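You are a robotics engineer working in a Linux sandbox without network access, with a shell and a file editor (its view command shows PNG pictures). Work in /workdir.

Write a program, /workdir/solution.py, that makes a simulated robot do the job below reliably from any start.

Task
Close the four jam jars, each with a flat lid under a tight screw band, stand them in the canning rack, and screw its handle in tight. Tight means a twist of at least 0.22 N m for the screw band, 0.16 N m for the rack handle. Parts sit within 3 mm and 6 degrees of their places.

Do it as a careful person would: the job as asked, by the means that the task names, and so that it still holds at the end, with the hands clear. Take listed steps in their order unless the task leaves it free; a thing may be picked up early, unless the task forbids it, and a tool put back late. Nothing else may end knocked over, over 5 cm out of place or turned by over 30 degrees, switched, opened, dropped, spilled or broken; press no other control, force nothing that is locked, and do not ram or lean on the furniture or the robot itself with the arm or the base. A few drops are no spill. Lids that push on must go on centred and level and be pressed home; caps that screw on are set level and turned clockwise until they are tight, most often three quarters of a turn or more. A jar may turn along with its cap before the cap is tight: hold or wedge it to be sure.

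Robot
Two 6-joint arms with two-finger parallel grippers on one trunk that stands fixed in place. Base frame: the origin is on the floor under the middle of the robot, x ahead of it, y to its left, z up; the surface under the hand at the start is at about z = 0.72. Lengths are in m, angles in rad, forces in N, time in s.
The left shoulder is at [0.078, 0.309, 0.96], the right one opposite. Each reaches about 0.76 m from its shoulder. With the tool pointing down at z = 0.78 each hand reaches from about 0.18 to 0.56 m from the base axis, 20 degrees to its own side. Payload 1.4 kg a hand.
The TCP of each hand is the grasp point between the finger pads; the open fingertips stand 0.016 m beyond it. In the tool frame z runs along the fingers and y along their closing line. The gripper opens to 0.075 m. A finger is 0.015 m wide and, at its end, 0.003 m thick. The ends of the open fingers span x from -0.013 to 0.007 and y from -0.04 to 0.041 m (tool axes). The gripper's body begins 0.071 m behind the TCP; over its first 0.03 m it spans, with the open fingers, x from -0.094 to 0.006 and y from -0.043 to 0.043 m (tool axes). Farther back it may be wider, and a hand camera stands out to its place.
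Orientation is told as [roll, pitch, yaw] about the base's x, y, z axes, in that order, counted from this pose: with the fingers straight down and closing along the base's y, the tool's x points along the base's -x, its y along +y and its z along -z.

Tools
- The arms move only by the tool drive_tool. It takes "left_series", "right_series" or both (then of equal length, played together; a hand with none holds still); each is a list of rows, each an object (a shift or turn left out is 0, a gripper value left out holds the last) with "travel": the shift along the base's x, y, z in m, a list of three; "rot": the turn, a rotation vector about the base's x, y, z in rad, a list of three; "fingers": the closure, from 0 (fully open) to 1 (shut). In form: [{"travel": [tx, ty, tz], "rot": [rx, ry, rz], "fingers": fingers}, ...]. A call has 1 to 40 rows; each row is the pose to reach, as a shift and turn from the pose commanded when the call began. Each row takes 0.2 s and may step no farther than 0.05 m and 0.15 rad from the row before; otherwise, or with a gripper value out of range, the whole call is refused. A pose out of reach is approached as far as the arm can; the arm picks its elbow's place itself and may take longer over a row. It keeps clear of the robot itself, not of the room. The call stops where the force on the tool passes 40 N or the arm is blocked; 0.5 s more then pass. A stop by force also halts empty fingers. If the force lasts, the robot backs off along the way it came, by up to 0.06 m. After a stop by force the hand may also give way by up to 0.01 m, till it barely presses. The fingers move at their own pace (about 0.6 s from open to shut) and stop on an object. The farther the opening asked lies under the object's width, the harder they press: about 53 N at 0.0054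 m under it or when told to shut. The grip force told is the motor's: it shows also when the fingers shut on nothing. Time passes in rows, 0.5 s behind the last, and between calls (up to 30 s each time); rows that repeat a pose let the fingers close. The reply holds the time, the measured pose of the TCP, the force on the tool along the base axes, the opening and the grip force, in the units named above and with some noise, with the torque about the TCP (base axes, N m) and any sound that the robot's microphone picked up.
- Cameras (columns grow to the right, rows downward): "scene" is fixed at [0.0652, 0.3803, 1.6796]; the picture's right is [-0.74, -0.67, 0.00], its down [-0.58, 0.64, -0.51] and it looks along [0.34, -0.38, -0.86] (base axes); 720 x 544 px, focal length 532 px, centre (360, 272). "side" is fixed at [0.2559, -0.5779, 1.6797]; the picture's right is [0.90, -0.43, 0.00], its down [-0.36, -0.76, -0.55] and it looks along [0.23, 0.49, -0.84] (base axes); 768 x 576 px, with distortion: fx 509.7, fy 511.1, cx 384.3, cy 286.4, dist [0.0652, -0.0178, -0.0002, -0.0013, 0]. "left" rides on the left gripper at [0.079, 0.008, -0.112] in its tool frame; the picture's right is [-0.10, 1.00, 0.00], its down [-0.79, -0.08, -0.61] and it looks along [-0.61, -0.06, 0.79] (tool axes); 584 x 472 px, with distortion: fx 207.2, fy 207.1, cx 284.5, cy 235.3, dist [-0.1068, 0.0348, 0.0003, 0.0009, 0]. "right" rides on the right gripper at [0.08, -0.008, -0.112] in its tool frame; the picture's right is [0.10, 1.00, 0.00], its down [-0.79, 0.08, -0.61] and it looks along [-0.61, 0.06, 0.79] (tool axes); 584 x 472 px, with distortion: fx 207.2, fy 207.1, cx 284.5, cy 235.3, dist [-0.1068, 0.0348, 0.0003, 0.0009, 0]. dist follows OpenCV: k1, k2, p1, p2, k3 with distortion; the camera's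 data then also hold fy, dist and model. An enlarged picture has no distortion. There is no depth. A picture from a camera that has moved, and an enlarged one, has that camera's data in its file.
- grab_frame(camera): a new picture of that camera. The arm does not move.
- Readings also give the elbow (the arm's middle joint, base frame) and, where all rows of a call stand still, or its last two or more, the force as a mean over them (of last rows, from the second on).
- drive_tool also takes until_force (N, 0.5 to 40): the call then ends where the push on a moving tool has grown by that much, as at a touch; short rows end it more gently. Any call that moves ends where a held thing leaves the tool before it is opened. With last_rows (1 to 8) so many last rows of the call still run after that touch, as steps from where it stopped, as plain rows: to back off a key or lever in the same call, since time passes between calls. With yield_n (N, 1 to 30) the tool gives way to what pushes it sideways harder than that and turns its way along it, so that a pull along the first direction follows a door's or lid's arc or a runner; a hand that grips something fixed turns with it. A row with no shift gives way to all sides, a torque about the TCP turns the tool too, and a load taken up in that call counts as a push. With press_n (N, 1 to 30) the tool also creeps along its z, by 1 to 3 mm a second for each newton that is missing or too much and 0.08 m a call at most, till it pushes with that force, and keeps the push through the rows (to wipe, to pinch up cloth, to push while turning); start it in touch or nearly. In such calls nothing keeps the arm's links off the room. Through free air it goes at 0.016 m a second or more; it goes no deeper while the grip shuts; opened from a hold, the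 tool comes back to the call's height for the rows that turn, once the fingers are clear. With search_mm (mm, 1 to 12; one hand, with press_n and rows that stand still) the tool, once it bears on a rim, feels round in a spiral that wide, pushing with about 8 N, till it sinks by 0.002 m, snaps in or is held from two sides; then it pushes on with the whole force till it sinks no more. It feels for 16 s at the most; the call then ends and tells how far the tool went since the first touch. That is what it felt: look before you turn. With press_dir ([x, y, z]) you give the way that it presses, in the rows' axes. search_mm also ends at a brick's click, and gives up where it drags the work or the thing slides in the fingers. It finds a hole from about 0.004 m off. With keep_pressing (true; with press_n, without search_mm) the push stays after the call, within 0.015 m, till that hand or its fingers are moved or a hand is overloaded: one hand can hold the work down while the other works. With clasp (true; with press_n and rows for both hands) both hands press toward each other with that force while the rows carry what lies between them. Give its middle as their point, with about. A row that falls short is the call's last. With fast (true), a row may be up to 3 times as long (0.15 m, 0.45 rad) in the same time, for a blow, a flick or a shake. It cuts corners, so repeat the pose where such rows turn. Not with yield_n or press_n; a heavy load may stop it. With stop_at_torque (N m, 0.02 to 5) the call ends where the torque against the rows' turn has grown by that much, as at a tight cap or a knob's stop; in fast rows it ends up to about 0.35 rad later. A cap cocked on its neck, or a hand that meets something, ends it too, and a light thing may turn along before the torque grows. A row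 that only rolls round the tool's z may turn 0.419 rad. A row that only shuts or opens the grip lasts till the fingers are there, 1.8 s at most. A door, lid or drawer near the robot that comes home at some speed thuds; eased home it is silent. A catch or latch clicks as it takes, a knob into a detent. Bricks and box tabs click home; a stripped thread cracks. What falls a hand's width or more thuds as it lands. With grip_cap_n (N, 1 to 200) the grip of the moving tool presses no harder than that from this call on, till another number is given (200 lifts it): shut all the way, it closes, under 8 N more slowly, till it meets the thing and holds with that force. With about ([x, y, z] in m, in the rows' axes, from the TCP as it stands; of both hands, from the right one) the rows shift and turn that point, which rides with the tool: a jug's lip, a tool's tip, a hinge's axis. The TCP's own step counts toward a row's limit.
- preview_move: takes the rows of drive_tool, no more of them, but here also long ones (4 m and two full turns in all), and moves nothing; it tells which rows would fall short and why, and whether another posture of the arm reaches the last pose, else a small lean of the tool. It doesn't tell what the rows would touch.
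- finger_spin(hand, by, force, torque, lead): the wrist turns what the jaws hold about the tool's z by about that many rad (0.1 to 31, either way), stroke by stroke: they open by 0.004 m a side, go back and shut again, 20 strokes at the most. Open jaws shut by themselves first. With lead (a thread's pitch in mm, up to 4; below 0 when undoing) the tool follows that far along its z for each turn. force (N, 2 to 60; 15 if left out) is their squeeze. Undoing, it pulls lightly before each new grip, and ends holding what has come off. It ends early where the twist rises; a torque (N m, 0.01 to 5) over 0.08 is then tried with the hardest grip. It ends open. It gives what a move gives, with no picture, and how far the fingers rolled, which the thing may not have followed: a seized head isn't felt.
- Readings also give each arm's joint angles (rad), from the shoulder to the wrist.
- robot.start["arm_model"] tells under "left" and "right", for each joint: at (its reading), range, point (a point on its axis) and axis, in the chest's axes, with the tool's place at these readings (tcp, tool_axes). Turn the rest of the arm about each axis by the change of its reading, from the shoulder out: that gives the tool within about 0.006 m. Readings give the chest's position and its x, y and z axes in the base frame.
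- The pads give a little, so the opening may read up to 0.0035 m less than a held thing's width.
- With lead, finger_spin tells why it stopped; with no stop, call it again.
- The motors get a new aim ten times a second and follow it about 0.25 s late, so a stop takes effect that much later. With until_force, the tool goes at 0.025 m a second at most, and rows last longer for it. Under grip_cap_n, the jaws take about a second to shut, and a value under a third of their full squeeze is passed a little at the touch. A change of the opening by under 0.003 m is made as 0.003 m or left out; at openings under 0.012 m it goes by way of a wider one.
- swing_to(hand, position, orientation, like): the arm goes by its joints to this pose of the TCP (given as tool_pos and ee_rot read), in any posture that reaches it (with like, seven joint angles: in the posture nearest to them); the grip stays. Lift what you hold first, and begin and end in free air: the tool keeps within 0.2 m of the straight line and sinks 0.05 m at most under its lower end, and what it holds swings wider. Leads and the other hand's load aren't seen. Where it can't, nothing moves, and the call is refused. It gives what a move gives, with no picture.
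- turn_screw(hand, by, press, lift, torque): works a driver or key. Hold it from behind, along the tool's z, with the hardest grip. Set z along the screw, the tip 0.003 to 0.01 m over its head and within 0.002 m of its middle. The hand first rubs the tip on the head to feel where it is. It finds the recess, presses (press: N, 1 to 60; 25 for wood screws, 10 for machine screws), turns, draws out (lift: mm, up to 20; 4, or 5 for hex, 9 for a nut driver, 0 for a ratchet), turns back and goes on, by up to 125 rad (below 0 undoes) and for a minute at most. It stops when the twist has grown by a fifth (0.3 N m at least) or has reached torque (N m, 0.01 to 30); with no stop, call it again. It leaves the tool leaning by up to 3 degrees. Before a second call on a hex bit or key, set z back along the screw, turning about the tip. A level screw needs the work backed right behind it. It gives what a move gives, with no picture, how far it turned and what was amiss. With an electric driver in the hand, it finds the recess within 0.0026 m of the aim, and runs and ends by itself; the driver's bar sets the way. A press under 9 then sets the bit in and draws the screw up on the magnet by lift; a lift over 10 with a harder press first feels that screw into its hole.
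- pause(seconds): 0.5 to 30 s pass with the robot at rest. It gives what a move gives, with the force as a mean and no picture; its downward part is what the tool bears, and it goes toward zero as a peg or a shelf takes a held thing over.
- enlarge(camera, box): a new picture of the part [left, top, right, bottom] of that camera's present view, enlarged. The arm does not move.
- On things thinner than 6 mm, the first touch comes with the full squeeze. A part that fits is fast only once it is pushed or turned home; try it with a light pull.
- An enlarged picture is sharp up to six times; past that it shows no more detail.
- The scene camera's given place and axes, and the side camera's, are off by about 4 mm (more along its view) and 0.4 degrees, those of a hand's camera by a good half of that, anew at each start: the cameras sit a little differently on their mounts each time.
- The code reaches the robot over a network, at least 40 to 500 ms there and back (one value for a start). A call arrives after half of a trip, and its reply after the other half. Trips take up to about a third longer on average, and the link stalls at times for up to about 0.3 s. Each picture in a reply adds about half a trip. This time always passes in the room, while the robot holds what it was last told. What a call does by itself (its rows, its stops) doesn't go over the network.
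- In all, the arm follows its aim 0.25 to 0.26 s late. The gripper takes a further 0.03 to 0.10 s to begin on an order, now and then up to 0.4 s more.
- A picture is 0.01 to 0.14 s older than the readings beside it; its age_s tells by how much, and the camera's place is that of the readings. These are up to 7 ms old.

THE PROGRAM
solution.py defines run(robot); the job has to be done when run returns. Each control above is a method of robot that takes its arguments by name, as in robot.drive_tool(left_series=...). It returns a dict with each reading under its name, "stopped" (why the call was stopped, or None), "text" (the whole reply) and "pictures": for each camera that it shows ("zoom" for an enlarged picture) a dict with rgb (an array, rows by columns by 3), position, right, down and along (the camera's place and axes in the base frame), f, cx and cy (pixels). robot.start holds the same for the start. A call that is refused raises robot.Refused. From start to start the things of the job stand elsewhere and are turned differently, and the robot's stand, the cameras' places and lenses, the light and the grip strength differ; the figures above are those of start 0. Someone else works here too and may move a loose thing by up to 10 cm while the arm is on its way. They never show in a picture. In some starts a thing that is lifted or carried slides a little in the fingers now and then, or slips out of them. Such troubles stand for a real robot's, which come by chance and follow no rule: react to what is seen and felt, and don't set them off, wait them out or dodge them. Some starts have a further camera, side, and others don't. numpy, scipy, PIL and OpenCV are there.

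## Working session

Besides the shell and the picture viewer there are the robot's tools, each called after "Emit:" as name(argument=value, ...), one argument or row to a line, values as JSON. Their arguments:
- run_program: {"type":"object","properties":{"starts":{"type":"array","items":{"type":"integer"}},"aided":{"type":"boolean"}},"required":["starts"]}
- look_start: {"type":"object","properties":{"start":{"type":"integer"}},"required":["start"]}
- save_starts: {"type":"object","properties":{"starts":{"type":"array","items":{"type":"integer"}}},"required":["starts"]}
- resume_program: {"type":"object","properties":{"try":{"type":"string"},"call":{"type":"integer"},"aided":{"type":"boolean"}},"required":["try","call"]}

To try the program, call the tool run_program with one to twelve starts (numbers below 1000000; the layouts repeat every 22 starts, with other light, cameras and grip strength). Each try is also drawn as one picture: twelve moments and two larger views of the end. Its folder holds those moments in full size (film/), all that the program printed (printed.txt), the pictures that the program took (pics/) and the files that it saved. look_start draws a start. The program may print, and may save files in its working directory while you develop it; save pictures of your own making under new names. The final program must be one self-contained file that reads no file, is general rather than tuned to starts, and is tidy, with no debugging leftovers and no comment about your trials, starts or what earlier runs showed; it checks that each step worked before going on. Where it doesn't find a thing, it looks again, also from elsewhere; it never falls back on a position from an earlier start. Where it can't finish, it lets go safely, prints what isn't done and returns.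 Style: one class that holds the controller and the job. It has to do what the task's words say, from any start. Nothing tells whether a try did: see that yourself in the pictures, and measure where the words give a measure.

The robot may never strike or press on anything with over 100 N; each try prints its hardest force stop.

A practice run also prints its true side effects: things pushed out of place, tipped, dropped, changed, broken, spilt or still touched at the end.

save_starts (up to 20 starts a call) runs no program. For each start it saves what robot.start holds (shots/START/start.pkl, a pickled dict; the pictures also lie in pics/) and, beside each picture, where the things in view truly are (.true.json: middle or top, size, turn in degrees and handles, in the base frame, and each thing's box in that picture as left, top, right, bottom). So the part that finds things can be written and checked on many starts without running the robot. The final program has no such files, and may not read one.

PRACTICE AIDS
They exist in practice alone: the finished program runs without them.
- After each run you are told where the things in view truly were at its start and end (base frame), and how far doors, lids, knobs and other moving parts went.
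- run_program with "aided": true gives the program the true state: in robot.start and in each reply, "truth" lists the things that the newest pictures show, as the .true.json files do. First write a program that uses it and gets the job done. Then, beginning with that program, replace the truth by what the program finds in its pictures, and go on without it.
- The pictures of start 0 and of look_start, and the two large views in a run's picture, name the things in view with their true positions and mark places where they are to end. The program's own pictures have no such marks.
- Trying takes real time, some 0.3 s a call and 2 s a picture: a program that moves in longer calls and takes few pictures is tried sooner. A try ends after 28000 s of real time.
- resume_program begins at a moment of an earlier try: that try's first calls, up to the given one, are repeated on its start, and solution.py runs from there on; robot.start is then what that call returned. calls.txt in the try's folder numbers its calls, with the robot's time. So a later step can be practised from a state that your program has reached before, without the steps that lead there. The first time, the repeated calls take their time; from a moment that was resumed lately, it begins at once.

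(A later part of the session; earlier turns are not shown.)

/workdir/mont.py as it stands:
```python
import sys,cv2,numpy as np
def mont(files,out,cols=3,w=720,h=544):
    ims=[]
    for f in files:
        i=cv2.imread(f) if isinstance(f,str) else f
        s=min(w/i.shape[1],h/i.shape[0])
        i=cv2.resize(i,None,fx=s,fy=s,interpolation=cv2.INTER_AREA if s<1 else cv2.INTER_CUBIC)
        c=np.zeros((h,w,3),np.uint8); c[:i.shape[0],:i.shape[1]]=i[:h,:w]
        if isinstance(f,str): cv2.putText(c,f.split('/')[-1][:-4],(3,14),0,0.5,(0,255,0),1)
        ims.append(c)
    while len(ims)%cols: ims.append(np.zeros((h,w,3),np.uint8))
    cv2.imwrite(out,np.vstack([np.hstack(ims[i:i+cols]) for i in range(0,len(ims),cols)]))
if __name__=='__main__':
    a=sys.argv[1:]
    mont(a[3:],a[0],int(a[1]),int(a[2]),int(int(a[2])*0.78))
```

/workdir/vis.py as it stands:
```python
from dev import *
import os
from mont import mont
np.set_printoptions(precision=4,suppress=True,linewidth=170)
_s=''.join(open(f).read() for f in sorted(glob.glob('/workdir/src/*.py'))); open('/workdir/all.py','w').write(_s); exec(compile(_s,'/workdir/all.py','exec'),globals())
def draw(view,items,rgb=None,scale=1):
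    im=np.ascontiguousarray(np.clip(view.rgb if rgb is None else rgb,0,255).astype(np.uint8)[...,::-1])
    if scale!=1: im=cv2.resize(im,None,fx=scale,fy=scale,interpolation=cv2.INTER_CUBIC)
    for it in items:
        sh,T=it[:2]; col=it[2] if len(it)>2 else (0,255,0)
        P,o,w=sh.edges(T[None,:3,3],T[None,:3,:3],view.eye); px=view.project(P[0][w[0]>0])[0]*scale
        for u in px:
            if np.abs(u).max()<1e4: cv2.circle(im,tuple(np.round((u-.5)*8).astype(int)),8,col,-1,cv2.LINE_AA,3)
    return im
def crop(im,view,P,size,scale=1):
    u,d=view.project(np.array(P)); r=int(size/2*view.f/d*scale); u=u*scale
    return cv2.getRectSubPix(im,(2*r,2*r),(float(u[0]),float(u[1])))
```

```bash
cd /workdir
grep -v "    old \|new board" runs/024_start67/log.txt | cut -c1-150 | sed -n 1,175p
```

```text
53 prepared err -2.4 -0.5 [(8, np.float64(1.6)), (8, np.float64(2.4))]
77 survey 11 views 32s missing [0, 0, 0, 0]
77     new jar  [ 0.684 -0.057  0.754] err -2.4 -1.7 0.9
77     new jar  [ 0.643 -0.29   0.768] err -4.1 -0.2 -0.8
77     new jar  [ 0.64  -0.37   0.768] err -4.2 -0.3 -0.7
77     new jar  [0.658 0.336 0.759] err 11.7 -0.6 -9.7 tilt 76/0
77     new band  [0.442 0.158 0.742] err -2.7 -1.3 -0.8
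77     new lid  [0.554 0.246 0.746] err -2.5 -1.7 -1.4
77     new lid  [0.557 0.167 0.745] err -2.4 -1.5 -1.6
77     new lid  [ 0.552 -0.367  0.743] err -1.7 -0.8 -4.0
77     new lid  [ 0.552 -0.287  0.746] err -4.7 -0.9 -1.3
77     new handle  [ 0.65  -0.448  0.748] err -3.7 -0.5 -1.0 tilt 83/84
77     new band  [0.407 0.297 0.738] err -2.9 -1.4 -1.0 tilt 26/26
77     new band  [ 0.409 -0.386  0.741] err -3.2 -0.5 -0.4 tilt 31/32
77     new band  [ 0.401 -0.264  0.735] err -3.2 -1.1 -1.9 tilt 21/21
77 step 206.6 [0, 0, 0, 0]
79    sight jar  2.2 v1 moved -0.6 -0.6 0.5  err -4.8 -1.0 -0.2
89    grasp right jar [ 0.639 -0.371  0.769] gap 55.1 lean 30 to axis 30
91    grip jar  2.6 slid 0.4 -0.1 -1.6 1.1deg err -4.1 0.5 0.7 tilt 1/1
96    sight jar  2.0 v1 moved -0.2 0.5 -0.0  err -2.9 -0.1 -0.0
96 step 248.3 [0, 0, 0, 0]
98    sight jar  2.4 v1 moved -0.7 1.7 0.4  err -4.8 1.5 -0.3
101    grasp right jar [ 0.642 -0.288  0.769] gap 54.7 lean 38 to axis 38
103    grip jar  1.7 slid -0.1 0.1 -2.3 2.6deg err -5.8 -3.1 0.6 tilt 2/2
108    sight jar  2.0 v1 moved -0.9 -0.1 -0.3  err -4.6 -1.8 -0.3
108 step 275.6 [0, 0, 0, 0]
110    sight jar  2.0 v1 moved -1.1 -1.1 -0.6  err -3.4 -2.8 0.3
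115    grasp right jar [ 0.683 -0.058  0.753] gap 55.1 lean 52 to axis 53
117    grip jar  2.2 slid 0.4 -0.3 -0.0 1.2deg err -2.5 -0.6 0.5 tilt 2/3
122    sight jar  1.8 v1 moved 0.4 -0.4 0.6  err -2.2 -0.5 0.6
122 step 307.7 [0, 0, 0, 0]
126    sight jar  1.4 v1 moved 1.8 4.1 3.0  err 13.5 3.5 -6.7 tilt 70/0
132    grasp left jar [0.66  0.34  0.762] gap 52.4 lean 43 to axis 112
134    grip jar  1.9 slid -3.0 -1.5 0.5 2.5deg err 8.5 -12.2 -12.5 tilt 89/21
139    sight jar  1.2 v1 moved -24.7 14.2 -3.7  err 8.0 -14.2 -8.7 tilt 94/0
139 step 350.9 [0, 0, 0, 0]
143    sight jar  1.5 v1 moved -14.4 15.7 2.3  err -6.4 1.4 -6.5 tilt 108/0
143 !! the jar isn't where it was @bench/fetch/take
167 survey 9 views 6s missing [0, 0, 0, 0]
167     new band  [ 0.409 -0.387  0.74 ] err -3.0 -1.3 -1.2 tilt 31/32
167 step 427.6 [0, 0, 0, 0]
169    sight jar  1.7 v1 moved 3.3 2.0 -0.2  err -3.2 3.4 -6.7 tilt 107/0
172    grasp right jar [0.27  0.115 0.746] gap 54.7 lean 17 to axis 90
174    grip jar  1.7 slid -3.6 -0.0 -2.1 0.8deg err -3.6 3.5 -5.3 tilt 89/17
179    sight jar  1.9 v1 moved -5.6 22.0 -0.9  err -4.6 5.2 -5.9 tilt 84/0
179 step 462.0 [0, 0, 0, 0]
182    sight jar  1.1 v1 moved 4.6 -3.1 -2.4  err -0.1 2.1 -8.2 tilt 83/0
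184    grasp left jar [0.328 0.019 0.745] gap 54.7 lean 46 to axis -37
186    grip jar  1.4 slid -0.8 0.2 1.7 0.3deg err 1.1 7.6 0.0 tilt 2/82
191    sight jar  1.0 v1 moved -4.0 2.8 -0.3  err 6.9 7.9 5.7 tilt 0/90
191 step 497.4 [0, 0, 0, 0]
193    sight lid  2.4 v1 moved -0.1 0.9 2.2  err -2.6 -0.8 0.8
196    grasp left lid [0.554 0.247 0.748] gap 49.0 lean 0 to axis 0
198    grip lid  1.8 slid 0.6 0.0 0.1 0.6deg err -1.8 -1.3 -0.1 | jar 1.0 18.0 -69.0
199    sight jar  2.5 v1 moved 0.7 -0.0 0.6  err -1.5 -0.5 1.2
206    sight lid  2.4 v1 moved 0.3 -0.0 -7.4  err -1.6 -0.5 1.0 | jar 0.0 0.0 -33.0
206 step 524.7 [1, 0, 0, 0]
208    sight band  1.8 v1 moved 0.6 0.6 1.2  err -2.3 -0.7 0.2 tilt 26/26
211    grasp left band [0.408 0.297 0.739] gap 55.9 lean 11 to axis -15
213    grip band  1.7 slid 0.3 0.2 0.6 0.3deg err -2.3 -1.1 0.0 tilt 0/2 | jar -4.0 -19.0 -72.0
214    sight jar 1 2.8 v1 moved -1.0 -0.2 -0.3  err -2.5 -0.7 0.9 | lid 0.0 0.0 33.0
220    insert -7.7
223    sight band  1.9 v1 moved -2.1 -0.4 -0.2  err -2.5 -1.2 0.5 | jar 0.0 0.0 -36.0
223 step 558.6 [2, 0, 0, 0]
225    sight jar 2 1.9 v1 moved -0.5 -0.4 0.0 cap 35.3 err -2.0 -1.1 0.9 | lid 0.0 0.0 33.0 | band 0.0 0.0 36.0
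229    grasp left jar [0.313 0.237 0.754] gap 55.9 lean 0 to axis -0
232    turn -173 of 188 False tilt 1
238    sight jar 2 1.9 v1 moved -1.3 -1.5 0.0 cap 35.9 err -2.6 -1.4 -2.1 | lid 0.0 0.0 33.0 | band 0.0 0.0 34.0
240    grasp left jar [0.309 0.239 0.751] gap 55.5 lean 0 to axis -0
243    turn -173 of 188 False tilt 0
249    sight jar 2 1.9 v1 moved -1.6 -2.2 0.0 cap 36.6 err -2.4 -1.4 -5.1 | lid 0.0 0.0 33.0 | band 0.0 0.0 31.0
252    grasp left jar [0.307 0.239 0.748] gap 55.5 lean 0 to axis 0
255    turn 169 of 171 False tilt 0
261    sight jar 2 1.9 v1 moved -0.1 -1.9 0.0 cap 36.0 err -2.7 -0.9 -6.5 | lid 0.0 0.0 33.0 | band 0.0 0.0 30.0
263    grasp left jar [0.305 0.246 0.746] gap 55.5 lean 0 to axis -0
265    turn 56 of 57 False tilt 0
270    sight jar 2 1.9 v1 moved 0.3 -0.9 0.0 cap 37.7 err -3.0 -1.7 -7.4 | lid 0.0 0.0 33.0 | band 0.0 0.0 30.0
273    grasp left jar [0.3   0.244 0.746] gap 55.1 lean 0 to axis 0
275    turn 56 of 57 False tilt 0
280    sight jar 2 1.9 v1 moved 1.9 -0.3 0.0 cap 38.0 err -2.4 -1.5 -7.7 | lid 0.0 0.0 33.0 | band 0.0 0.0 30.0
283    grasp left jar [0.297 0.243 0.745] gap 55.5 lean 0 to axis 0
285    turn 56 of 57 False tilt 1
290    sight jar 2 1.8 v1 moved 1.0 -1.1 0.0 cap 38.7 err -2.8 -2.4 -8.7 | lid -1.0 0.0 33.0 | band 0.0 0.0 30.0
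292    grasp left jar [0.295 0.242 0.744] gap 55.1 lean 0 to axis -0
294    turn 56 of 57 False tilt 0
299    sight jar 2 1.8 v1 moved 1.7 -0.3 0.0 cap 38.9 err -2.6 -2.1 -9.1 | lid 0.0 0.0 33.0 | band 0.0 0.0 30.0
303    grasp left jar [0.29  0.242 0.744] gap 55.5 lean 0 to axis 0
305    turn 56 of 57 False tilt 0
310    sight jar 2 1.8 v1 moved 0.9 0.0 0.0 cap 39.6 err -2.5 -0.9 -9.8 | lid 0.0 1.0 33.0 | band 0.0 0.0 30.0
314    grasp left jar [0.29  0.242 0.743] gap 55.1 lean 0 to axis 0
316    turn 56 of 57 False tilt 0
316 !! the band doesn't go down its thread @screw_on
325 survey 3 views 2s missing [0, 0, 0, 0]
325 step 779.9 [2, 0, 0, 0]
327    sight jar 2 1.8 v1 moved 1.5 -0.1 0.0 cap 40.2 err -2.5 -0.6 -10.4 | lid 0.0 0.0 33.0 | band 0.0 0.0 30.0
331    grasp left jar [0.285 0.241 0.743] gap 55.5 lean 0 to axis -0
333    turn 56 of 57 False tilt 0
338    sight jar 2 1.9 v1 moved 1.2 0.3 0.0 cap 41.1 err -2.8 -2.1 -10.8 | lid 0.0 -1.0 33.0 | band 0.0 0.0 30.0
342    grasp left jar [0.272 0.242 0.742] gap 55.5 lean 0 to axis -0
344    turn 56 of 57 False tilt 0
349    sight jar 2 1.9 v1 moved 0.7 -0.5 0.0 cap 41.6 err -2.3 -1.4 -11.5 | lid 0.0 0.0 33.0 | band 0.0 0.0 30.0
352    grasp left jar [0.269 0.24  0.741] gap 55.1 lean 0 to axis -0
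354    turn 57 of 57 False tilt 0
359    sight jar 2 1.9 v1 moved 0.6 -0.1 0.0 cap 41.5 err -2.7 -1.4 -11.9 | lid -1.0 0.0 33.0 | band 0.0 0.0 30.0
366    grasp left jar [0.268 0.24  0.741] gap 55.5 lean 0 to axis -0
368    turn 56 of 57 False tilt 0
373    sight jar 2 1.8 v1 moved -0.3 -1.1 0.0 cap 42.7 err -2.3 -2.3 -12.5 | lid 0.0 0.0 33.0 | band 0.0 0.0 30.0
378    grasp left jar [0.267 0.238 0.74 ] gap 55.1 lean 0 to axis 0
380    turn 56 of 57 False tilt 0
385    sight jar 2 1.8 v1 moved 1.6 -1.5 0.0 cap 43.0 err -2.5 -1.7 -12.8 | lid 0.0 0.0 33.0 | band 0.0 0.0 30.0
388    grasp left jar [0.261 0.235 0.74 ] gap 55.5 lean 0 to axis 0
390    turn 56 of 57 False tilt 1
395    sight jar 2 1.8 v1 moved 1.5 -0.2 0.0 cap 43.9 err -2.1 -1.1 -14.3 | lid 1.0 1.0 33.0 | band 0.0 0.0 30.0
398    grasp left jar [0.26  0.236 0.739] gap 54.7 lean 0 to axis -0
400    turn 56 of 57 False tilt 0
405    sight jar 2 1.9 v1 moved 0.4 0.1 0.0 cap 45.0 err -2.0 -1.4 -14.9 | lid 1.0 0.0 33.0 | band 0.0 0.0 30.0
408    grasp left jar [0.261 0.236 0.738] gap 55.5 lean 0 to axis 0
410    turn 56 of 57 False tilt 0
415    sight jar 2 1.9 v1 moved 2.7 -7.4 0.0 cap 46.0 err -1.8 -1.3 -16.1 | lid 0.0 0.0 33.0 | band 0.0 0.0 30.0
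418    grasp left jar [0.259 0.227 0.737] gap 55.5 lean 0 to axis -0
420    turn 56 of 57 False tilt 1
420 !! the band doesn't go down its thread @screw_on
434 survey 5 views 16s missing [0, 0, 0, 0]
434     new jar 2 [0.264 0.226 0.751] err -0.7 -2.7 -1.6 tilt 4/0 | lid -1.0 -1.0 33.0 | band 0.0 0.0 30.0
434 step 1005.7 [0, 0, 0, 2]
436    sight jar 2 1.8 v1 moved -1.7 0.5 0.0 cap 31.7 err -2.5 -2.2 -1.6 | lid -1.0 -1.0 33.0 | band 0.0 0.0 30.0
439    grasp left jar [0.263 0.227 0.751] gap 0.0 lean 0 to axis 0
439 !! the fingers missed the jar @screw_on/regrip/take/grasp/grasp
452 survey 5 views 16s missing [0, 0, 0, 0]
452     new jar 2 [0.262 0.227 0.749] err -2.6 -2.2 -3.8 | lid -1.0 -1.0 33.0 | band 0.0 0.0 30.0
452 step 1057.2 [0, 0, 0, 2]
454    sight jar 2 1.9 v1 moved 0.2 1.1 0.0 cap 33.5 err -2.4 -1.1 -3.8 | lid -1.0 -1.0 33.0 | band 0.0 0.0 30.0
458    grasp left jar [0.263 0.228 0.749] gap 55.5 lean 0 to axis -0
460    grip jar 2 1.8 slid 0.0 -0.5 0.8 0.2deg err -1.2 -1.8 -3.7 tilt 19/20 | lid -9.0 6.0 31.0 t20 | band -8.0 6.0 29.0 t20
466    strain -1deg 0.42 -0.31
472    grip jar 2 1.6 slid -0.8 0.0 0.1 0.2deg err -1.6 -1.4 -5.0 tilt 0/1 | lid 0.0 1.0 33.0 t1 | band 0.0 0.0 30.0 t1
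477    sight jar 2 1.8 v1 moved -1.8 -0.4 -0.2 cap 33.5 err -1.9 -1.1 -4.0 | lid 0.0 1.0 33.0 | band 0.0 0.0 30.0
477 step 1131.9 [0, 0, 0, 3]
481    sight lid  2.4 v1 moved 1.8 -0.5 0.5  err -2.9 -1.4 -0.8
484    grasp right lid [ 0.554 -0.287  0.746] gap 49.0 lean 0 to axis 0
486    grip lid  1.8 slid -0.6 -0.1 -0.8 0.1deg err -3.6 -1.5 -0.7 | jar -11.0 -17.0 -68.0
487    sight jar  2.2 v1 moved 0.8 0.7 0.2  err -3.8 -1.1 -0.1
494    sight lid  2.3 v1 moved -0.6 -0.3 -7.5  err -4.8 -1.4 -0.4 | jar 0.0 0.0 -33.0
494 step 1167.0 [1, 0, 0, 3]
496    sight band  1.9 v1 moved 0.3 0.3 0.1  err -2.9 -0.8 -1.8 tilt 21/21
499    grasp right band [ 0.401 -0.264  0.735] gap 55.9 lean 21 to axis 0
501    grip band  1.6 slid -0.2 -0.0 -0.5 0.0deg err -4.0 -1.0 -0.9 | jar -15.0 -16.0 -74.0
502    sight jar 1 1.7 v1 moved -0.3 -0.2 -0.2  err -4.1 -1.3 -0.3 | lid 0.0 0.0 33.0
505    insert -7.6
508    sight band  1.9 v1 moved -1.1 0.7 -0.4  err -3.6 -1.8 -0.9 | jar 0.0 0.0 -36.0
508 step 1195.2 [2, 0, 0, 3]
510    sight jar 2 1.9 v1 moved -0.4 0.4 0.0 cap 35.5 err -3.5 -1.9 -0.3 | lid 0.0 0.0 33.0 | band 0.0 0.0 36.0
515    grasp right jar [ 0.306 -0.46   0.753] gap 55.5 lean 0 to axis -0
518    turn -173 of 188 False tilt 1
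524    sight jar 2 1.9 v1 moved 0.8 0.3 0.0 cap 36.1 err -3.8 -1.2 -3.1 | lid 0.0 0.0 33.0 | band 0.0 0.0 34.0
527    grasp right jar [ 0.303 -0.456  0.75 ] gap 55.5 lean 0 to axis -0
530    turn -173 of 188 False tilt 0
536    sight jar 2 1.9 v1 moved 0.6 0.6 0.0 cap 36.0 err -4.0 -1.4 -5.5 | lid -1.0 0.0 33.0 | band 0.0 0.0 31.0
539    grasp right jar [ 0.3   -0.452  0.747] gap 55.5 lean 0 to axis 0
542    turn 169 of 171 False tilt 1
548    sight jar 2 1.7 v1 moved 0.5 -0.6 0.0 cap 35.3 err -4.1 -1.2 -6.8 | lid -1.0 0.0 33.0 | band 0.0 0.0 30.0
550    grasp right jar [ 0.304 -0.442  0.746] gap 55.5 lean 0 to axis -0
552    turn 56 of 57 False tilt 0
557    sight jar 2 1.7 v1 moved 0.5 0.3 0.0 cap 36.2 err -4.3 -1.3 -7.2 | lid 0.0 0.0 33.0 | band 0.0 0.0 30.0
561    grasp right jar [ 0.297 -0.439  0.746] gap 55.5 lean 0 to axis 0
563    turn 56 of 57 False tilt 1
568    sight jar 2 1.7 v1 moved 1.0 0.1 0.0 cap 37.0 err -3.1 -1.0 -8.1 | lid 1.0 0.0 33.0 | band 0.0 0.0 30.0
571    grasp right jar [ 0.295 -0.437  0.745] gap 55.5 lean 0 to axis 0
573    turn 56 of 57 False tilt 0
578    sight jar 2 1.9 v1 moved 0.8 0.2 0.0 cap 38.0 err -3.4 -1.3 -9.0 | lid 1.0 0.0 33.0 | band 0.0 0.0 30.0
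582    grasp right jar [ 0.292 -0.435  0.744] gap 55.5 lean 0 to axis -0
584    turn 56 of 57 False tilt 0
589    sight jar 2 1.9 v1 moved 0.9 -0.0 0.0 cap 39.2 err -3.4 -1.6 -9.9 | lid 0.0 0.0 33.0 | band 0.0 0.0 30.0
593    grasp right jar [ 0.287 -0.436  0.743] gap 55.5 lean 0 to axis -0
595    turn 56 of 57 False tilt 0
```

```bash
cd /workdir && grep -v "    old \|new board\|turn 5[67] of\|sight jar 2\|grasp .* jar .* lean 0" runs/024_start67/log.txt | cut -c1-150 | awk '$1>600' | head -120
```

```text
606 !! the band doesn't go down its thread @screw_on
620 survey 5 views 14s missing [0, 0, 0, 0]
620     new jar 2 [0.259 0.228 0.75 ] err -2.5 -0.5 -2.6 | lid 0.0 1.0 33.0 | band 0.0 0.0 30.0
620 step 1440.0 [2, 0, 0, 3]
634 !! the jar isn't where it was @screw_on/regrip/take
642 survey 3 views 1s missing [0, 0, 0, 0]
642 step 1493.2 [2, 0, 0, 3]
693    grasp right jar [ 0.242 -0.44   0.738] gap 55.5 lean 8 to axis -8
735    grasp right jar [ 0.23  -0.442  0.736] gap 55.1 lean 8 to axis -7
737 !! the band doesn't go down its thread @screw_on
752 survey 5 views 13s missing [0, 0, 0, 0]
752     new jar 2 [0.26  0.227 0.749] err -2.5 -0.6 -3.6 | lid 0.0 1.0 33.0 | band 0.0 0.0 30.0
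752 step 1723.4 [2, 0, 0, 3]
760    grip jar 2 1.7 slid -0.4 0.2 0.5 0.3deg err -2.7 -0.2 -18.1 tilt 1/1 | lid 1.0 0.0 33.0 t1 | band 1.0 0.0 30.0 t1
765 step 1759.0 [2, 0, 0, 3]
772    grip jar 2 1.5 slid -0.4 0.2 0.6 0.4deg err -2.0 0.6 0.2 tilt 14/13 | lid -3.0 -7.0 32.0 t13 | band -3.0 -6.0 29.0 t13
777    strain -1deg 0.38 -0.41
783    grip jar 2 1.8 slid -0.0 -0.7 -0.0 0.4deg err -3.0 -1.2 -1.1 tilt 1/1 | lid 1.0 -1.0 33.0 t1 | band 0.0 -1.0 30.0 t1
788 step 1815.8 [3, 0, 0, 3]
790    sight lid  2.4 v1 moved -2.1 -0.7 3.1  err -3.8 -1.5 -0.9
796    grasp right lid [ 0.55  -0.368  0.746] gap 48.6 lean 0 to axis -0
798    grip lid  2.0 slid 0.2 -0.4 -0.1 0.3deg err -3.5 -1.7 -0.2 tilt 0/1 | jar -6.0 -20.0 -68.0
799    sight jar  2.5 v1 moved 0.1 -1.8 0.3  err -2.7 -2.0 0.3
811    sight lid  2.4 v1 moved -0.8 -0.3 -6.7  err -3.5 -1.1 -0.2 | jar 1.0 1.0 -33.0
811 step 1854.9 [3, 1, 0, 3]
813    sight band  1.7 v1 moved 3.2 -10.3 2.0  err -2.6 -1.3 -0.9 tilt 37/32
813 !! the band isn't where it was @cover/fetch/take
826 survey 5 views 14s missing [0, 0, 0, 0]
826     new jar 2 [0.26  0.227 0.75 ] err -1.8 -0.7 -3.4 | lid 0.0 1.0 33.0 | band 0.0 0.0 30.0
826 step 1887.5 [3, 1, 0, 3]
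828    sight band  1.7 v1 moved -0.8 0.6 0.3  err -3.4 -0.6 -0.7 tilt 34/32
830    grasp right band [ 0.409 -0.387  0.74 ] gap 55.5 lean 10 to axis -37
833    grip band  1.9 slid 0.2 -0.3 0.1 0.7deg err -3.9 -0.9 -1.6 tilt 1/3 | jar 2.0 -13.0 -72.0
834    sight jar 1 1.3 v1 moved -2.2 0.4 -0.5  err -5.0 -1.6 -0.2 | lid -1.0 -1.0 33.0
837    insert -7.5
840    sight band  1.9 v1 moved -0.5 -2.1 -0.1  err -3.7 -1.3 -0.2 | jar 0.0 0.0 -36.0
847    sight band  1.9 v1 moved -0.1 -0.2 -0.8  err -4.2 -1.1 -1.0 | jar 0.0 0.0 -36.0
847 step 1945.5 [3, 2, 0, 3]
856    turn -173 of 188 False tilt 0
867    turn -174 of 188 False tilt 0
880    turn 169 of 171 False tilt 0
949 !! the band doesn't go down its thread @screw_on
964 survey 5 views 17s missing [0, 0, 0, 0]
964     new jar 2 [0.26  0.228 0.749] err -2.4 -0.2 -3.8 | lid 0.0 1.0 33.0 | band 0.0 0.0 30.0
964 step 2200.7 [3, 2, 0, 3]
1018    turn 55 of 57 False tilt 1
1061 !! the band doesn't go down its thread @screw_on
1075 survey 5 views 15s missing [0, 0, 0, 0]
1075     new jar 2 [0.26  0.227 0.749] err -2.3 -1.5 -3.6 | lid 0.0 1.0 33.0 | band 0.0 0.0 30.0
1075 step 2444.1 [3, 2, 0, 3]
1081    grasp right jar [ 0.248 -0.334  0.737] gap 55.5 lean 7 to axis 7
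1083    grip jar 2 1.5 slid -0.6 0.4 1.0 0.3deg err -2.3 -0.7 -16.0 tilt 1/1 | lid 0.0 1.0 33.0 t1 | band 1.0 0.0 30.0 t1
1088 step 2485.1 [3, 2, 0, 3]
1094    grip jar 2 1.6 slid -0.8 0.5 0.6 0.5deg err -1.8 0.8 0.6 tilt 18/17 | lid -3.0 -9.0 32.0 t17 | band -3.0 -8.0 29.0 t17
1101    strain -1deg 0.49 -0.44
1107    grip jar 2 1.9 slid 0.9 -0.6 -1.0 0.5deg err -2.9 0.1 -0.5 tilt 1/1 | lid 1.0 1.0 33.0 t1 | band 1.0 1.0 30.0 t1
1112 step 2546.0 [3, 3, 0, 3]
1115    sight lid  2.3 v1 moved -0.2 0.8 1.8  err -2.6 -0.7 0.2
1118    grasp left lid [0.556 0.167 0.747] gap 49.0 lean 0 to axis -0
1120    grip lid  1.9 slid 0.9 -0.1 -0.1 0.3deg err -2.3 -0.9 -0.0 | jar -16.0 -19.0 -73.0 t90
1121    sight jar  1.0 v1 moved -4.3 -0.4 0.1  err -5.0 4.4 6.2 tilt 0/90
1129    sight lid  0.4 v2 moved 0.0 0.0 0.0  err 58.0 -24.6 71.4 | jar 63.0 -29.0 25.0 t90
1129 !! the lid isn't where it should be @cover/sight/sight
1147 survey 7 views 9s missing [0, 0, 0, 0]
1147     new jar  [0.298 0.117 0.748] err -0.3 2.9 0.8 tilt 96/90
1147     new lid  [0.233 0.142 0.721] err -1.6 -0.6 -1.1 | jar 63.0 -29.0 25.0 t90
1147 step 2621.8 [3, 3, 3, 0]
1150    sight jar  1.9 v1 moved 4.4 10.5 2.0  err 4.1 13.4 2.8 tilt 86/90
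1150 !! the jar isn't where it was @bench/fetch/take
1159 survey 3 views 1s missing [0, 0, 0, 0]
1159 step 2651.6 [3, 3, 3, 0]
1162    sight jar  1.5 v1 moved 6.2 7.4 3.9  err 5.4 12.3 4.7 tilt 83/90
1162 !! the jar isn't where it was @bench/fetch/take
1171 survey 3 views 1s missing [0, 0, 0, 0]
1171 step 2676.0 [3, 3, 3, 0]
1173    sight jar  1.7 v1 moved -3.7 -1.3 -0.1  err -0.3 3.2 3.1 tilt 87/90
1177    grasp left jar [0.298 0.117 0.75 ] gap 56.2 lean 36 to axis 53
1180    grip jar  1.7 slid -2.4 0.3 1.0 2.0deg err -0.6 0.4 5.2 tilt 1/174
1185    sight jar  1.5 v1 moved -1.2 -6.0 0.0  err -1.3 -7.6 0.0 tilt 0/180
1185 step 2711.2 [3, 3, 3, 0]
1185 !! no lid is within reach @cover/fetch
1193 survey 3 views 1s missing [0, 0, 0, 0]
1193 step 2723.7 [3, 3, 3, 0]
1193 !! no lid is within reach @cover/fetch
1203 survey 5 views 4s missing [0, 0, 0, 0]
1203     new lid  [0.233 0.142 0.72 ] err -1.8 -1.1 -1.9
1203 step 2746.6 [3, 3, 3, 0]
1203 !! no lid is within reach @cover/fetch
1213 survey 5 views 3s missing [0, 0, 0, 0]
1213     new lid  [0.233 0.143 0.72 ] err -2.0 0.1 -1.9
1213 step 2769.1 [3, 3, 3, 0]
1213 !! no lid is within reach @cover/fetch
```

```bash
cd /workdir && grep -v "    old \|new board\|turn 5[67] of\|sight jar 2\|grasp .* jar .* lean 0" runs/024_start69/log.txt | cut -c1-140 | awk '$1>200' | head -130
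```

```text
206    turn 169 of 171 False tilt 0
271 !! the band doesn't go down its thread @screw_on
285 survey 5 views 12s missing [0, 0, 0, 0]
285     new jar 2 [ 0.249 -0.343  0.749] err -4.1 2.8 -4.2 tilt 2/0 | lid 0.0 0.0 33.0 | band 0.0 0.0 30.0
285 step 678.0 [0, 0, 0, 2]
294    grip jar 2 1.6 slid -0.1 0.7 -0.4 0.0deg err -4.4 2.8 -3.1 tilt 1/1 | lid 0.0 0.0 33.0 t1 | band 0.0 0.0 30.0 t1
299 step 716.1 [0, 0, 0, 2]
306    grip jar 2 1.6 slid -0.5 0.2 0.8 0.6deg err -2.8 3.2 1.0 tilt 22/21 | lid -6.0 -9.0 31.0 t21 | band -6.0 -9.0 28.0 t21
313    strain -1deg 0.37 -0.28
319    grip jar 2 1.9 slid 0.8 -0.1 -1.3 0.5deg err -4.2 2.5 0.3 tilt 1/1 | lid 2.0 0.0 33.0 t1 | band 1.0 0.0 30.0 t1
324 step 779.0 [0, 0, 0, 3]
328    sight lid  2.3 v1 moved -0.2 0.3 1.5  err -4.2 1.9 0.3
332    grasp left lid [0.56  0.229 0.747] gap 49.0 lean 0 to axis -0
335    grip lid  2.1 slid 1.1 -0.7 0.6 0.2deg err -3.7 1.8 -0.3 | jar -12.0 -16.0 -67.0
336    sight jar  2.4 v1 moved -0.8 -0.7 0.1  err -4.3 1.2 1.1
343    sight lid  2.3 v1 moved -1.5 -0.1 -8.1  err -5.6 1.7 0.4 | jar 0.0 1.0 -33.0
343 step 822.6 [1, 0, 0, 3]
345    sight band  1.8 v1 moved 0.3 -0.2 -0.1  err -3.3 2.3 -1.2 tilt 29/26
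348    grasp left band [0.416 0.141 0.738] gap 55.8 lean 7 to axis -22
350    grip band  1.7 slid -0.5 -0.3 0.0 0.3deg err -4.6 2.7 -1.3 tilt 1/3 | jar -7.0 -14.0 -71.0
351    sight jar 1 2.7 v1 moved -1.2 0.8 -0.4  err -5.5 2.0 0.7 | lid 0.0 -1.0 33.0
355    insert -6.0
360    sight band  0.7 v2 moved 0.0 0.0 0.0  err -55.7 -128.8 43.3 tilt 0/89 | jar -55.0 13.0 5.0
360 !! the band isn't where it should be @cover/sight/sight
394 survey 13 views 8s missing [0, 1, 0, 0]
394 step 951.3 [1, 0, 0, 3]
396    sight band  1.8 v1 moved 0.4 0.2 -0.5  err -3.5 2.1 -1.0
400    grasp left band [0.467 0.326 0.742] gap 55.1 lean 0 to axis -0
402    grip band  1.5 slid 1.0 -0.8 -0.7 0.3deg err -3.5 2.2 0.1 | jar -22.0 -24.0 -73.0
403    sight jar 1 1.7 v1 moved -3.1 0.1 1.1  err 4.1 11.8 2.3 | lid 9.0 10.0 35.0 t10
407    insert -6.3
410    sight band  1.4 v1 moved -4.0 -4.0 2.1  err -7.8 -2.6 4.7 tilt 0/13 | jar -9.0 -10.0 -37.0
421    sight band  0.7 v2 moved 0.0 0.0 0.0  err -48.4 -121.3 46.7 tilt 0/89 | jar -55.0 13.0 5.0
421 !! the band isn't where it should be @cover/sight/sight
461 survey 15 views 13s missing [0, 2, 0, 0]
461 step 1122.4 [1, 0, 0, 3]
463    sight band  1.8 v1 moved -0.6 1.5 0.9  err -5.1 2.2 -0.9 tilt 30/29
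467    grasp right band [ 0.416 -0.39   0.739] gap 55.4 lean 12 to axis -30
469    grip band  1.8 slid 0.4 0.5 -0.0 0.2deg err -4.6 3.6 0.2 tilt 0/2 | jar -20.0 14.0 -73.0
470    sight jar 1 2.7 v1 moved -6.1 1.8 -1.0  err -6.3 4.3 1.4 | lid -2.0 1.0 33.0
487    insert -3.3 -2.2 6.2 2.6 1.2 1.1 1.6 -7.6
490    sight band  1.9 v1 moved 0.5 0.5 -1.3  err -4.6 4.0 0.0 | jar 0.0 0.0 -36.0
499    sight band  1.7 v1 moved -1.6 -1.6 0.4  err -5.0 3.7 0.4 | jar 0.0 0.0 -36.0
508    sight band  2.0 v1 moved 0.2 -0.1 -0.1  err -4.6 3.8 0.3 | jar 0.0 0.0 -36.0
508 step 1224.3 [2, 0, 0, 3]
517    turn -174 of 188 False tilt 0
528    turn -173 of 188 False tilt 0
540    turn 169 of 171 False tilt 0
552    grip jar 2 1.8 slid 0.2 -0.4 -1.0 0.2deg err -2.7 1.8 -3.4 tilt 17/16 | lid -4.0 8.0 32.0 t16 | band -4.0 8.0 29.0 t16
558    strain -2deg 0.43 -0.41
564    grip jar 2 1.6 slid -1.6 -0.3 0.6 0.6deg err -3.1 2.7 -4.3 tilt 1/1 | lid 1.0 -1.0 33.0 t1 | band 1.0 0.0 30.0 t1
569 step 1383.3 [3, 0, 0, 3]
572    sight lid  2.4 v1 moved 0.4 0.4 2.5  err -4.4 2.5 0.2
579    grasp right lid [ 0.559 -0.261  0.747] gap 49.0 lean 0 to axis 0
582    grip lid  2.1 slid -0.4 0.2 0.6 0.6deg err -3.7 2.7 -0.3 tilt 0/1 | jar 3.0 -22.0 -66.0
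583    sight jar  2.5 v1 moved 1.1 -2.0 0.4  err -3.4 1.9 0.3
591    sight lid  2.4 v1 moved -2.6 -0.8 -7.8  err -4.6 2.3 0.4 | jar 0.0 1.0 -33.0
602    sight lid  2.4 v1 moved -0.8 0.7 -0.6  err -4.3 2.6 -0.2 | jar 0.0 0.0 -33.0
602 step 1453.1 [3, 1, 0, 3]
602 !! no band is seen @cover
644 survey 15 views 30s missing [0, 2, 0, 0]
644     new jar 1 [ 0.306 -0.222  0.751] err -4.1 1.7 -1.8 | lid 0.0 0.0 33.0
644 step 1587.0 [3, 0, 3, 1]
644 !! no band is seen @cover
679 survey 15 views 27s missing [0, 2, 0, 0]
679     new jar 1 [ 0.306 -0.222  0.75 ] err -4.1 2.3 -2.5 | lid 0.0 0.0 33.0
679 step 1704.2 [3, 0, 3, 1]
679 !! no band is seen @cover
719 survey 15 views 36s missing [0, 2, 1, 0]
719     new jar  [ 0.591 -0.812  0.748] err 287.4 -473.8 -4.7 tilt 90/0
719 step 1837.8 [3, 0, 3, 0]
719 !! no jar is within reach @bench/fetch
755 survey 15 views 19s missing [0, 2, 1, 0]
755 step 1953.8 [3, 0, 3, 0]
755 !! no jar is within reach @bench/fetch
792 survey 15 views 19s missing [0, 2, 1, 0]
792 step 2070.1 [3, 0, 3, 0]
792 !! no jar is within reach @bench/fetch
830 survey 15 views 17s missing [0, 2, 1, 0]
830 step 2188.4 [3, 0, 3, 0]
830 !! no jar is within reach @bench/fetch
```

```bash
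cd /workdir && F='    old \|new board\|turn 5[67] of\|sight jar 2\|grasp .* jar .* lean 0'; echo 71; grep -v "$F" runs/024_start71/log.txt | cut -c1-140 | awk '$1<80 && /jar/ || $1>115' | head -32; echo 72; grep -v "$F" runs/024_start72/log.txt | cut -c1-140 | awk '$1>120' | head -75; echo 74;  grep -v "$F" runs/024_start74/log.txt | cut -c1-140 | awk '$1<80 && /jar/ || $1>115' | head -45
```

```text
71
69     new jar  [0.485 0.265 0.768] err -0.9 9.6 -1.0
69     new jar  [ 0.575 -0.398  0.768] err -6.2 8.6 -0.9
69     new jar  [0.643 0.156 0.77 ] err -2.6 9.8 0.6
69     new jar  [ 0.556 -0.666  0.748] err -24.6 -259.0 -21.0 tilt 91/0
72    sight jar  2.8 v1 moved -0.7 -0.4 0.7  err -1.6 9.2 -0.2
77    grip jar  2.8 slid -0.8 -0.7 0.8 1.4deg err -1.6 10.8 -1.0 tilt 2/0
117    sight jar  2.0 v1 moved -0.2 -0.2 0.2  err -2.1 10.7 0.2
117 step 303.2 [0, 0, 0, 0]
123    sight jar  0.9 v2 moved 0.0 0.0 0.0  err 244.4 -256.0 -5.0 tilt 91/0
123 !! the jar isn't where it should be @bench/fetch/take/sight/sight
136 survey 5 views 7s missing [0, 0, 0, 0]
136     new jar  [ 0.696 -0.263  0.748] err -10.0 27.7 0.0 tilt 90/90
136 step 349.0 [0, 0, 0, 0]
138    sight jar  2.2 v1 moved -13.2 -19.9 4.1  err -23.1 7.8 4.1 tilt 82/90
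138 !! the jar isn't where it was @bench/fetch/take
146 survey 3 views 2s missing [0, 0, 0, 0]
146 step 372.6 [0, 0, 0, 0]
148    sight jar  2.3 v1 moved -9.8 -24.2 -1.8  err -20.2 5.9 2.6 tilt 84/90
148 !! the jar isn't where it was @bench/fetch/take
156 survey 3 views 2s missing [0, 0, 0, 0]
156 step 393.8 [0, 0, 0, 0]
158    sight jar  2.2 v1 moved -12.0 -19.9 1.9  err -21.8 5.8 3.7 tilt 82/90
158 !! the jar isn't where it was @bench/fetch/take
166 survey 3 views 2s missing [0, 0, 0, 0]
166 step 415.7 [0, 0, 0, 0]
168    sight jar  2.2 v1 moved -12.1 -21.5 0.8  err -22.2 6.6 4.4 tilt 81/90
168 !! the jar isn't where it was @bench/fetch/take
176 survey 3 views 2s missing [0, 0, 0, 0]
176 step 437.6 [0, 0, 0, 0]
178    sight jar  2.1 v1 moved -12.3 -23.4 0.3  err -22.5 5.7 4.5 tilt 81/90
178 !! the jar isn't where it was @bench/fetch/take
186 survey 3 views 2s missing [0, 0, 0, 0]
72
124    sight jar  2.0 v1 moved 0.1 -1.0 -0.2  err -2.5 -4.2 -0.2
124 step 311.4 [0, 0, 0, 0]
129    sight lid  2.3 v1 moved 1.0 0.5 1.9  err -3.2 -3.5 1.0
136    grasp left lid [0.558 0.168 0.748] gap 49.2 lean 0 to axis -0
139    grip lid  2.1 slid -0.4 -0.2 0.1 0.2deg err -3.7 -4.3 0.1 tilt 0/1 | jar -15.0 -16.0 -65.0
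140    sight jar  2.5 v1 moved -0.9 -0.3 0.8  err -3.4 -4.5 0.6
149    sight lid  2.3 v1 moved 0.1 0.3 -7.3  err -3.6 -3.7 0.8 | jar 0.0 0.0 -33.0
149 step 365.8 [1, 0, 0, 0]
151    sight band  1.8 v1 moved 0.7 -0.3 0.9  err -2.6 -3.6 -0.2 tilt 26/24
155    grasp left band [0.413 0.081 0.738] gap 55.2 lean 11 to axis -15
157    grip band  1.7 slid 0.1 -0.6 -0.2 0.6deg err -3.8 -3.2 -0.8 tilt 0/1 | jar -9.0 -15.0 -71.0
158    sight jar 1 2.7 v1 moved -0.5 1.0 0.7  err -3.9 -3.5 1.3 | lid 0.0 0.0 33.0
163    insert -9.0
166    sight band  1.9 v1 moved -0.9 -0.7 0.2  err -4.3 -3.6 0.0 | jar 0.0 0.0 -36.0
166 step 397.4 [2, 0, 0, 0]
175    turn -173 of 188 False tilt 0
187    turn -174 of 188 False tilt 0
199    turn 169 of 171 False tilt 0
211    grip jar 2 1.5 slid -0.4 -0.4 0.4 0.5deg err -3.7 -4.8 -4.7 tilt 17/17 | lid 0.0 10.0 31.0 t17 | band 0.0 9.0 29.0 t17
218    strain -0deg 0.43 -0.33
224    grip jar 2 1.5 slid -0.1 -0.2 0.2 0.3deg err -3.3 -3.1 -4.4 | lid 0.0 0.0 33.0 | band 0.0 0.0 30.0
229 step 547.1 [3, 0, 0, 0]
232    sight lid  2.4 v1 moved 5.0 -0.7 3.9  err 1.2 -4.6 1.1
234    grasp right lid [ 0.567 -0.343  0.748] gap 49.0 lean 0 to axis -0
236    grip lid  1.9 slid -2.3 -0.3 -2.3 1.2deg err -4.6 -3.5 -0.3 | jar -20.0 -13.0 -70.0
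237    sight jar  2.6 v1 moved -0.3 -0.5 0.5  err -4.1 -3.8 0.5
243    sight lid  2.3 v1 moved -0.7 -0.8 -8.3  err -6.5 -4.6 0.3 | jar -1.0 0.0 -33.0
243 step 578.4 [3, 1, 0, 0]
245    sight band  2.0 v1 moved -0.2 -1.2 0.4  err -4.5 -4.8 -0.8
249    grasp right band [ 0.377 -0.393  0.726] gap 55.6 lean 0 to axis -0
251    grip band  1.6 slid 0.3 -0.0 -0.4 0.4deg err -5.0 -4.1 -0.6 | jar -15.0 -14.0 -73.0
252    sight jar 1 1.7 v1 moved 1.0 -0.6 -0.6  err -4.1 -4.4 -0.1 | lid 1.0 0.0 33.0
255    insert -8.0
258    sight band  1.9 v1 moved -0.4 0.2 0.1  err -4.9 -3.8 -0.5 | jar 0.0 0.0 -36.0
258 step 609.0 [3, 2, 0, 0]
266    turn -174 of 188 False tilt 1
277    turn -174 of 188 False tilt 0
288    turn 169 of 171 False tilt 0
300    grip jar 2 1.7 slid -0.2 0.1 0.4 0.4deg err -2.7 -1.0 -3.5 tilt 17/16 | lid 0.0 -9.0 31.0 t16 | band 0.0 -8.0 29.0 t16
305    strain -1deg 0.39 -0.24
311    grip jar 2 1.7 slid 0.2 -1.0 -0.2 0.1deg err -3.8 -3.6 -3.2 tilt 0/1 | lid 0.0 0.0 33.0 t1 | band 0.0 0.0 30.0 t1
316 step 759.7 [3, 3, 0, 0]
316 !! no lid is within reach @cover/fetch
329 survey 5 views 5s missing [0, 0, 0, 0]
329     new lid  [ 0.549 -0.456  0.738] err -5.7 -1.0 -3.3 tilt 9/9
329 step 785.8 [3, 3, 0, 0]
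329 !! no lid is within reach @cover/fetch
334 survey 3 views 1s missing [0, 0, 0, 0]
334 step 791.8 [3, 3, 0, 0]
334 !! no lid is within reach @cover/fetch
339 survey 3 views 1s missing [0, 0, 0, 0]
339 step 796.4 [3, 3, 0, 0]
339 !! no lid is within reach @cover/fetch
344 survey 3 views 1s missing [0, 0, 0, 0]
344 step 801.1 [3, 3, 0, 0]
344 !! no lid is within reach @cover/fetch
349 survey 3 views 1s missing [0, 0, 0, 0]
349 step 805.7 [3, 3, 0, 0]
349 !! no lid is within reach @cover/fetch
354 survey 3 views 1s missing [0, 0, 0, 0]
354 step 810.4 [3, 3, 0, 0]
354 !! no lid is within reach @cover/fetch
74
117    sight jar  2.4 v1 moved 0.0 -1.8 0.0  err 1.6 4.9 -0.4
121    grasp right jar [ 0.595 -0.389  0.769] gap 55.3 lean 22 to axis 23
123    grip jar  2.4 slid -0.4 -0.9 -0.8 0.2deg err 1.9 3.5 -1.5 tilt 1/1
128    sight jar  2.1 v1 moved -0.8 -0.5 -0.1  err 1.4 3.0 -0.1
128 step 330.1 [0, 0, 0, 0]
130    sight jar  2.3 v1 moved -0.4 0.6 0.7  err 1.1 7.4 -0.1
134    grasp right jar [ 0.629 -0.281  0.769] gap 55.3 lean 30 to axis 30
136    grip jar  2.7 slid -0.6 0.1 -0.5 0.6deg err 3.2 6.0 -0.6 tilt 1/1
141    sight jar  2.3 v1 moved -0.6 0.9 -0.3  err 3.3 5.0 -0.3
141 step 360.8 [0, 0, 0, 0]
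144    sight jar  2.0 v1 moved 1.2 0.2 0.2  err 0.1 8.6 0.3
148    grasp left jar [0.702 0.268 0.769] gap 54.9 lean 52 to axis 52
150    grip jar  2.6 slid -0.4 -0.4 0.5 0.9deg err -1.7 9.2 -0.1 tilt 1/2
155    sight jar  2.2 v1 moved -0.4 -0.3 -0.7  err -2.1 8.6 -0.7
155 step 396.0 [0, 0, 0, 0]
157    sight jar  1.5 v1 moved 1.3 -0.2 1.8  err 5.5 5.5 -4.3 tilt 94/21
162    grasp left jar [0.681 0.121 0.756] gap 58.1 lean 50 to axis 135
164    grip jar  1.6 slid 1.9 0.3 -10.8 4.4deg err 1.0 7.9 1.1 tilt 87/16
169    sight jar  1.1 v1 moved -4.9 4.4 -0.8  err 1.7 -16.4 -5.8 tilt 91/0
169 step 430.0 [0, 0, 0, 0]
173    sight jar  1.4 v1 moved -4.1 17.9 0.1  err -2.5 1.6 -5.7 tilt 95/0
173 !! the jar isn't where it was @bench/fetch/take
182 survey 3 views 1s missing [0, 0, 0, 0]
182 step 460.3 [0, 0, 0, 0]
185    sight jar  1.4 v1 moved 4.2 -0.1 1.3  err 1.7 1.5 -4.4 tilt 101/0
188    grasp right jar [0.285 0.01  0.749] gap 55.3 lean 56 to axis -45
191    grip jar  1.6 slid 3.7 -0.9 -9.4 1.5deg err -0.8 6.1 13.8 tilt 4/98
196    sight jar  1.5 v1 moved -17.0 9.7 0.5  err -5.5 10.3 5.5 tilt 0/90
196 step 501.8 [0, 0, 0, 0]
196 !! no lid is within reach @cover/fetch
204 survey 3 views 1s missing [0, 0, 0, 0]
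204 step 516.4 [0, 0, 0, 0]
204 !! no lid is within reach @cover/fetch
209 survey 3 views 1s missing [0, 0, 0, 0]
209 step 522.5 [0, 0, 0, 0]
209 !! no lid is within reach @cover/fetch
214 survey 3 views 1s missing [0, 0, 0, 0]
214 step 528.6 [0, 0, 0, 0]
214 !! no lid is within reach @cover/fetch
```

```bash
cd /workdir && ls runs/024_start67 | grep -v ck_ ; ls runs/024_start67/pics | wc -l; ls runs/024_start67/pics | sed 's/.*_//' | sort | uniq -c; head -5 runs/024_start67/calls.txt | cut -c1-200; for s in 66 67 69 71 72 74; do echo $s $(ls -l --time-style=+%H:%M:%S runs/024_start$s/film.png runs/024_start$s/log.txt | awk '{print $6}'); done; ls -l --time-style=+%H:%M:%S runs/024_start67/ck_* | awk '{print $6,$7}' | sed 's/runs.*ck_//' | tr '\n' ' '
```

```text
calls.txt
data.pkl
film
film.png
log.txt
pics
printed.txt
solution.py
state.pkl
490
      1 left.json
      1 left.png
      1 right.json
      1 right.png
      1 scene.json
      1 scene.png
      1 side.json
      1 side.png
    241 zoom.json
    241 zoom.png
1 1.1 s pause
2 2.3 s pause
3 6.5 s drive_tool
4 10.3 s drive_tool
5 10.5 s enlarge
66 00:00:00 04:08:44
67 00:00:00 04:37:25
69 00:00:00 04:22:32
71 00:00:00 03:53:53
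72 00:00:00 04:00:26
74 00:00:00 03:52:37
03:48:20 0077.pkl 03:48:55 0096.pkl 03:49:22 0108.pkl 03:49:52 0122.pkl 03:50:32 0139.pkl 03:51:35 0167.pkl 03:52:10 0179.pkl 03:52:42 0191.pkl 03:53:11 0206.pkl 03:53:46 0223.pkl 03:58:49 0325.pkl 04:03:50 0434.pkl 04:04:37 0452.pkl 04:06:11 0477.pkl 04:06:43 0494.pkl 04:07:11 0508.pkl 04:12:16 0620.pkl 04:13:05 0642.pkl 04:17:37 0752.pkl 04:18:13 0765.pkl 04:19:44 0788.pkl 04:20:25 0811.pkl 04:21:04 0826.pkl 04:21:46 0847.pkl 04:26:31 0964.pkl 04:31:25 1075.pkl 04:32:10 1088.pkl 04:33:59 1112.pkl 04:35:11 1147.pkl 04:35:36 1159.pkl 04:35:56 1171.pkl 04:36:34 1185.pkl 04:36:46 1193.pkl 04:37:05 1203.pkl 04:37:25 1213.pkl 
```

```bash
cd /workdir && cat sh.py dd.py; cat ed.py
```

```text
# sh.py RUN call... : overlays of the records ending at these calls
import sys
from dd import *
def masked(d,v):
    w=view(v); p=d['found'][:3,3]
    return w.without(carry(P,h) for k,s,P in d['others'] if k not in('rack','board') and (d['kind']=='rack' or dist(w.eye,P[:3,3])<dist(w.eye,p)) for h in Thing(k,P,s).hulls())
def thing(d,pose):
    th=Thing(d['kind'],pose,d['stage']); th.cap=d['cap']; return th
def tile(d,v,size=360,zoom=.13):
    w=masked(d,v); th=thing(d,d['found']); sh,l,h=th.mark(); P=shifted(th.pose,h*th.axis); rgb=w.rgb*(.45+.55*w.clear[...,None])
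    im=cv2.resize(crop(draw(w,[(sh,P)],rgb),w,P[:3,3],zoom),(size,size),interpolation=cv2.INTER_AREA)
    cv2.putText(im,'%s %s %.2f'%(d['id'][4:].split(':')[0],d['end'],judge(sh,P,[w])/l),(3,14),0,.5,(0,255,255),1); return im
if __name__=='__main__':
    ims=[]
    for a in sys.argv[1:]:
        if not a.isdigit() or '_' in a: D=data(a); continue
        ims+=[tile(d,v) for d in D if d['end']==int(a) for v in d['views']]
    mont(ims,'v/a.png',min(4,len(ims)),360,360)
from vis import *
def data(r):
    r=glob.glob('/workdir/runs/*'+r)[-1]; D=pickle.load(open(r+'/data.pkl','rb')); fs=sorted(glob.glob(r+'/pics/*_zoom.json'),key=lambda f:int(f.split('/')[-1].split('_')[0]))
    if fs and int(fs[0].split('/')[-1].split('_')[0])>60 and len(fs)>max(v['index'] for d in D for v in d['views'])+1: fs=fs[1:]
    for i,d in enumerate(D):
        if 'views' not in d: d['views']=[dict(index=d['index'],pose=d['pose'],name='hand',hulls=[carry(d['tool'],h) for h in hand_hulls(d['gap'])[:3]])]
        for v in d['views']: v['f']=fs[v['index']][:-5]
        d['end']=d.get('call'); d['id']=r.split('/')[-1].replace('_start','/')+':%d'%i; d['call']=d['views'] and int(d['views'][0]['f'].split('/')[-1].split('_')[0])
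    return D
def view(v,mask=True):
    w=View(load(v['f']),v['pose'])
    for h in v['hulls'] if mask else []: w.cover(h)
    return w
def near(d,k,p): return min([t for t in d['T'] if k in t['name'] and 'board' not in t['name']],key=lambda t:dist(t['centre'],p))
def sub(f,a,b,n=1):
    f=f if '/' in f else 'src/'+[g for g in __import__('os').listdir('src') if g.startswith(f)][0]
    s=open(f).read(); assert a in s,(f,a); open(f,'w').write(s.replace(a,b) if n==0 else s.replace(a,b,n))
def cut(f,a,b,new):
    f=f if '/' in f else 'src/'+[g for g in __import__('os').listdir('src') if g.startswith(f)][0]
    s=open(f).read(); i=s.index(a); j=s.index(b,i+1) if b else len(s); open(f,'w').write(s[:i]+new+s[j:])
```

```bash
cd /workdir && export OMP_NUM_THREADS=1 && python3 sh.py 024_start67 126 134 139 143 182 191 024_start74 157 164 173 024_start71 138 024_start67 1150 1185; cat vis.py | head -40
```

```text
from dev import *
import os
from mont import mont
np.set_printoptions(precision=4,suppress=True,linewidth=170)
_s=''.join(open(f).read() for f in sorted(glob.glob('/workdir/src/*.py'))); open('/workdir/all.py','w').write(_s); exec(compile(_s,'/workdir/all.py','exec'),globals())
def draw(view,items,rgb=None,scale=1):
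    im=np.ascontiguousarray(np.clip(view.rgb if rgb is None else rgb,0,255).astype(np.uint8)[...,::-1])
    if scale!=1: im=cv2.resize(im,None,fx=scale,fy=scale,interpolation=cv2.INTER_CUBIC)
    for it in items:
        sh,T=it[:2]; col=it[2] if len(it)>2 else (0,255,0)
        P,o,w=sh.edges(T[None,:3,3],T[None,:3,:3],view.eye); px=view.project(P[0][w[0]>0])[0]*scale
        for u in px:
            if np.abs(u).max()<1e4: cv2.circle(im,tuple(np.round((u-.5)*8).astype(int)),8,col,-1,cv2.LINE_AA,3)
    return im
def crop(im,view,P,size,scale=1):
    u,d=view.project(np.array(P)); r=int(size/2*view.f/d*scale); u=u*scale
    return cv2.getRectSubPix(im,(2*r,2*r),(float(u[0]),float(u[1])))
```

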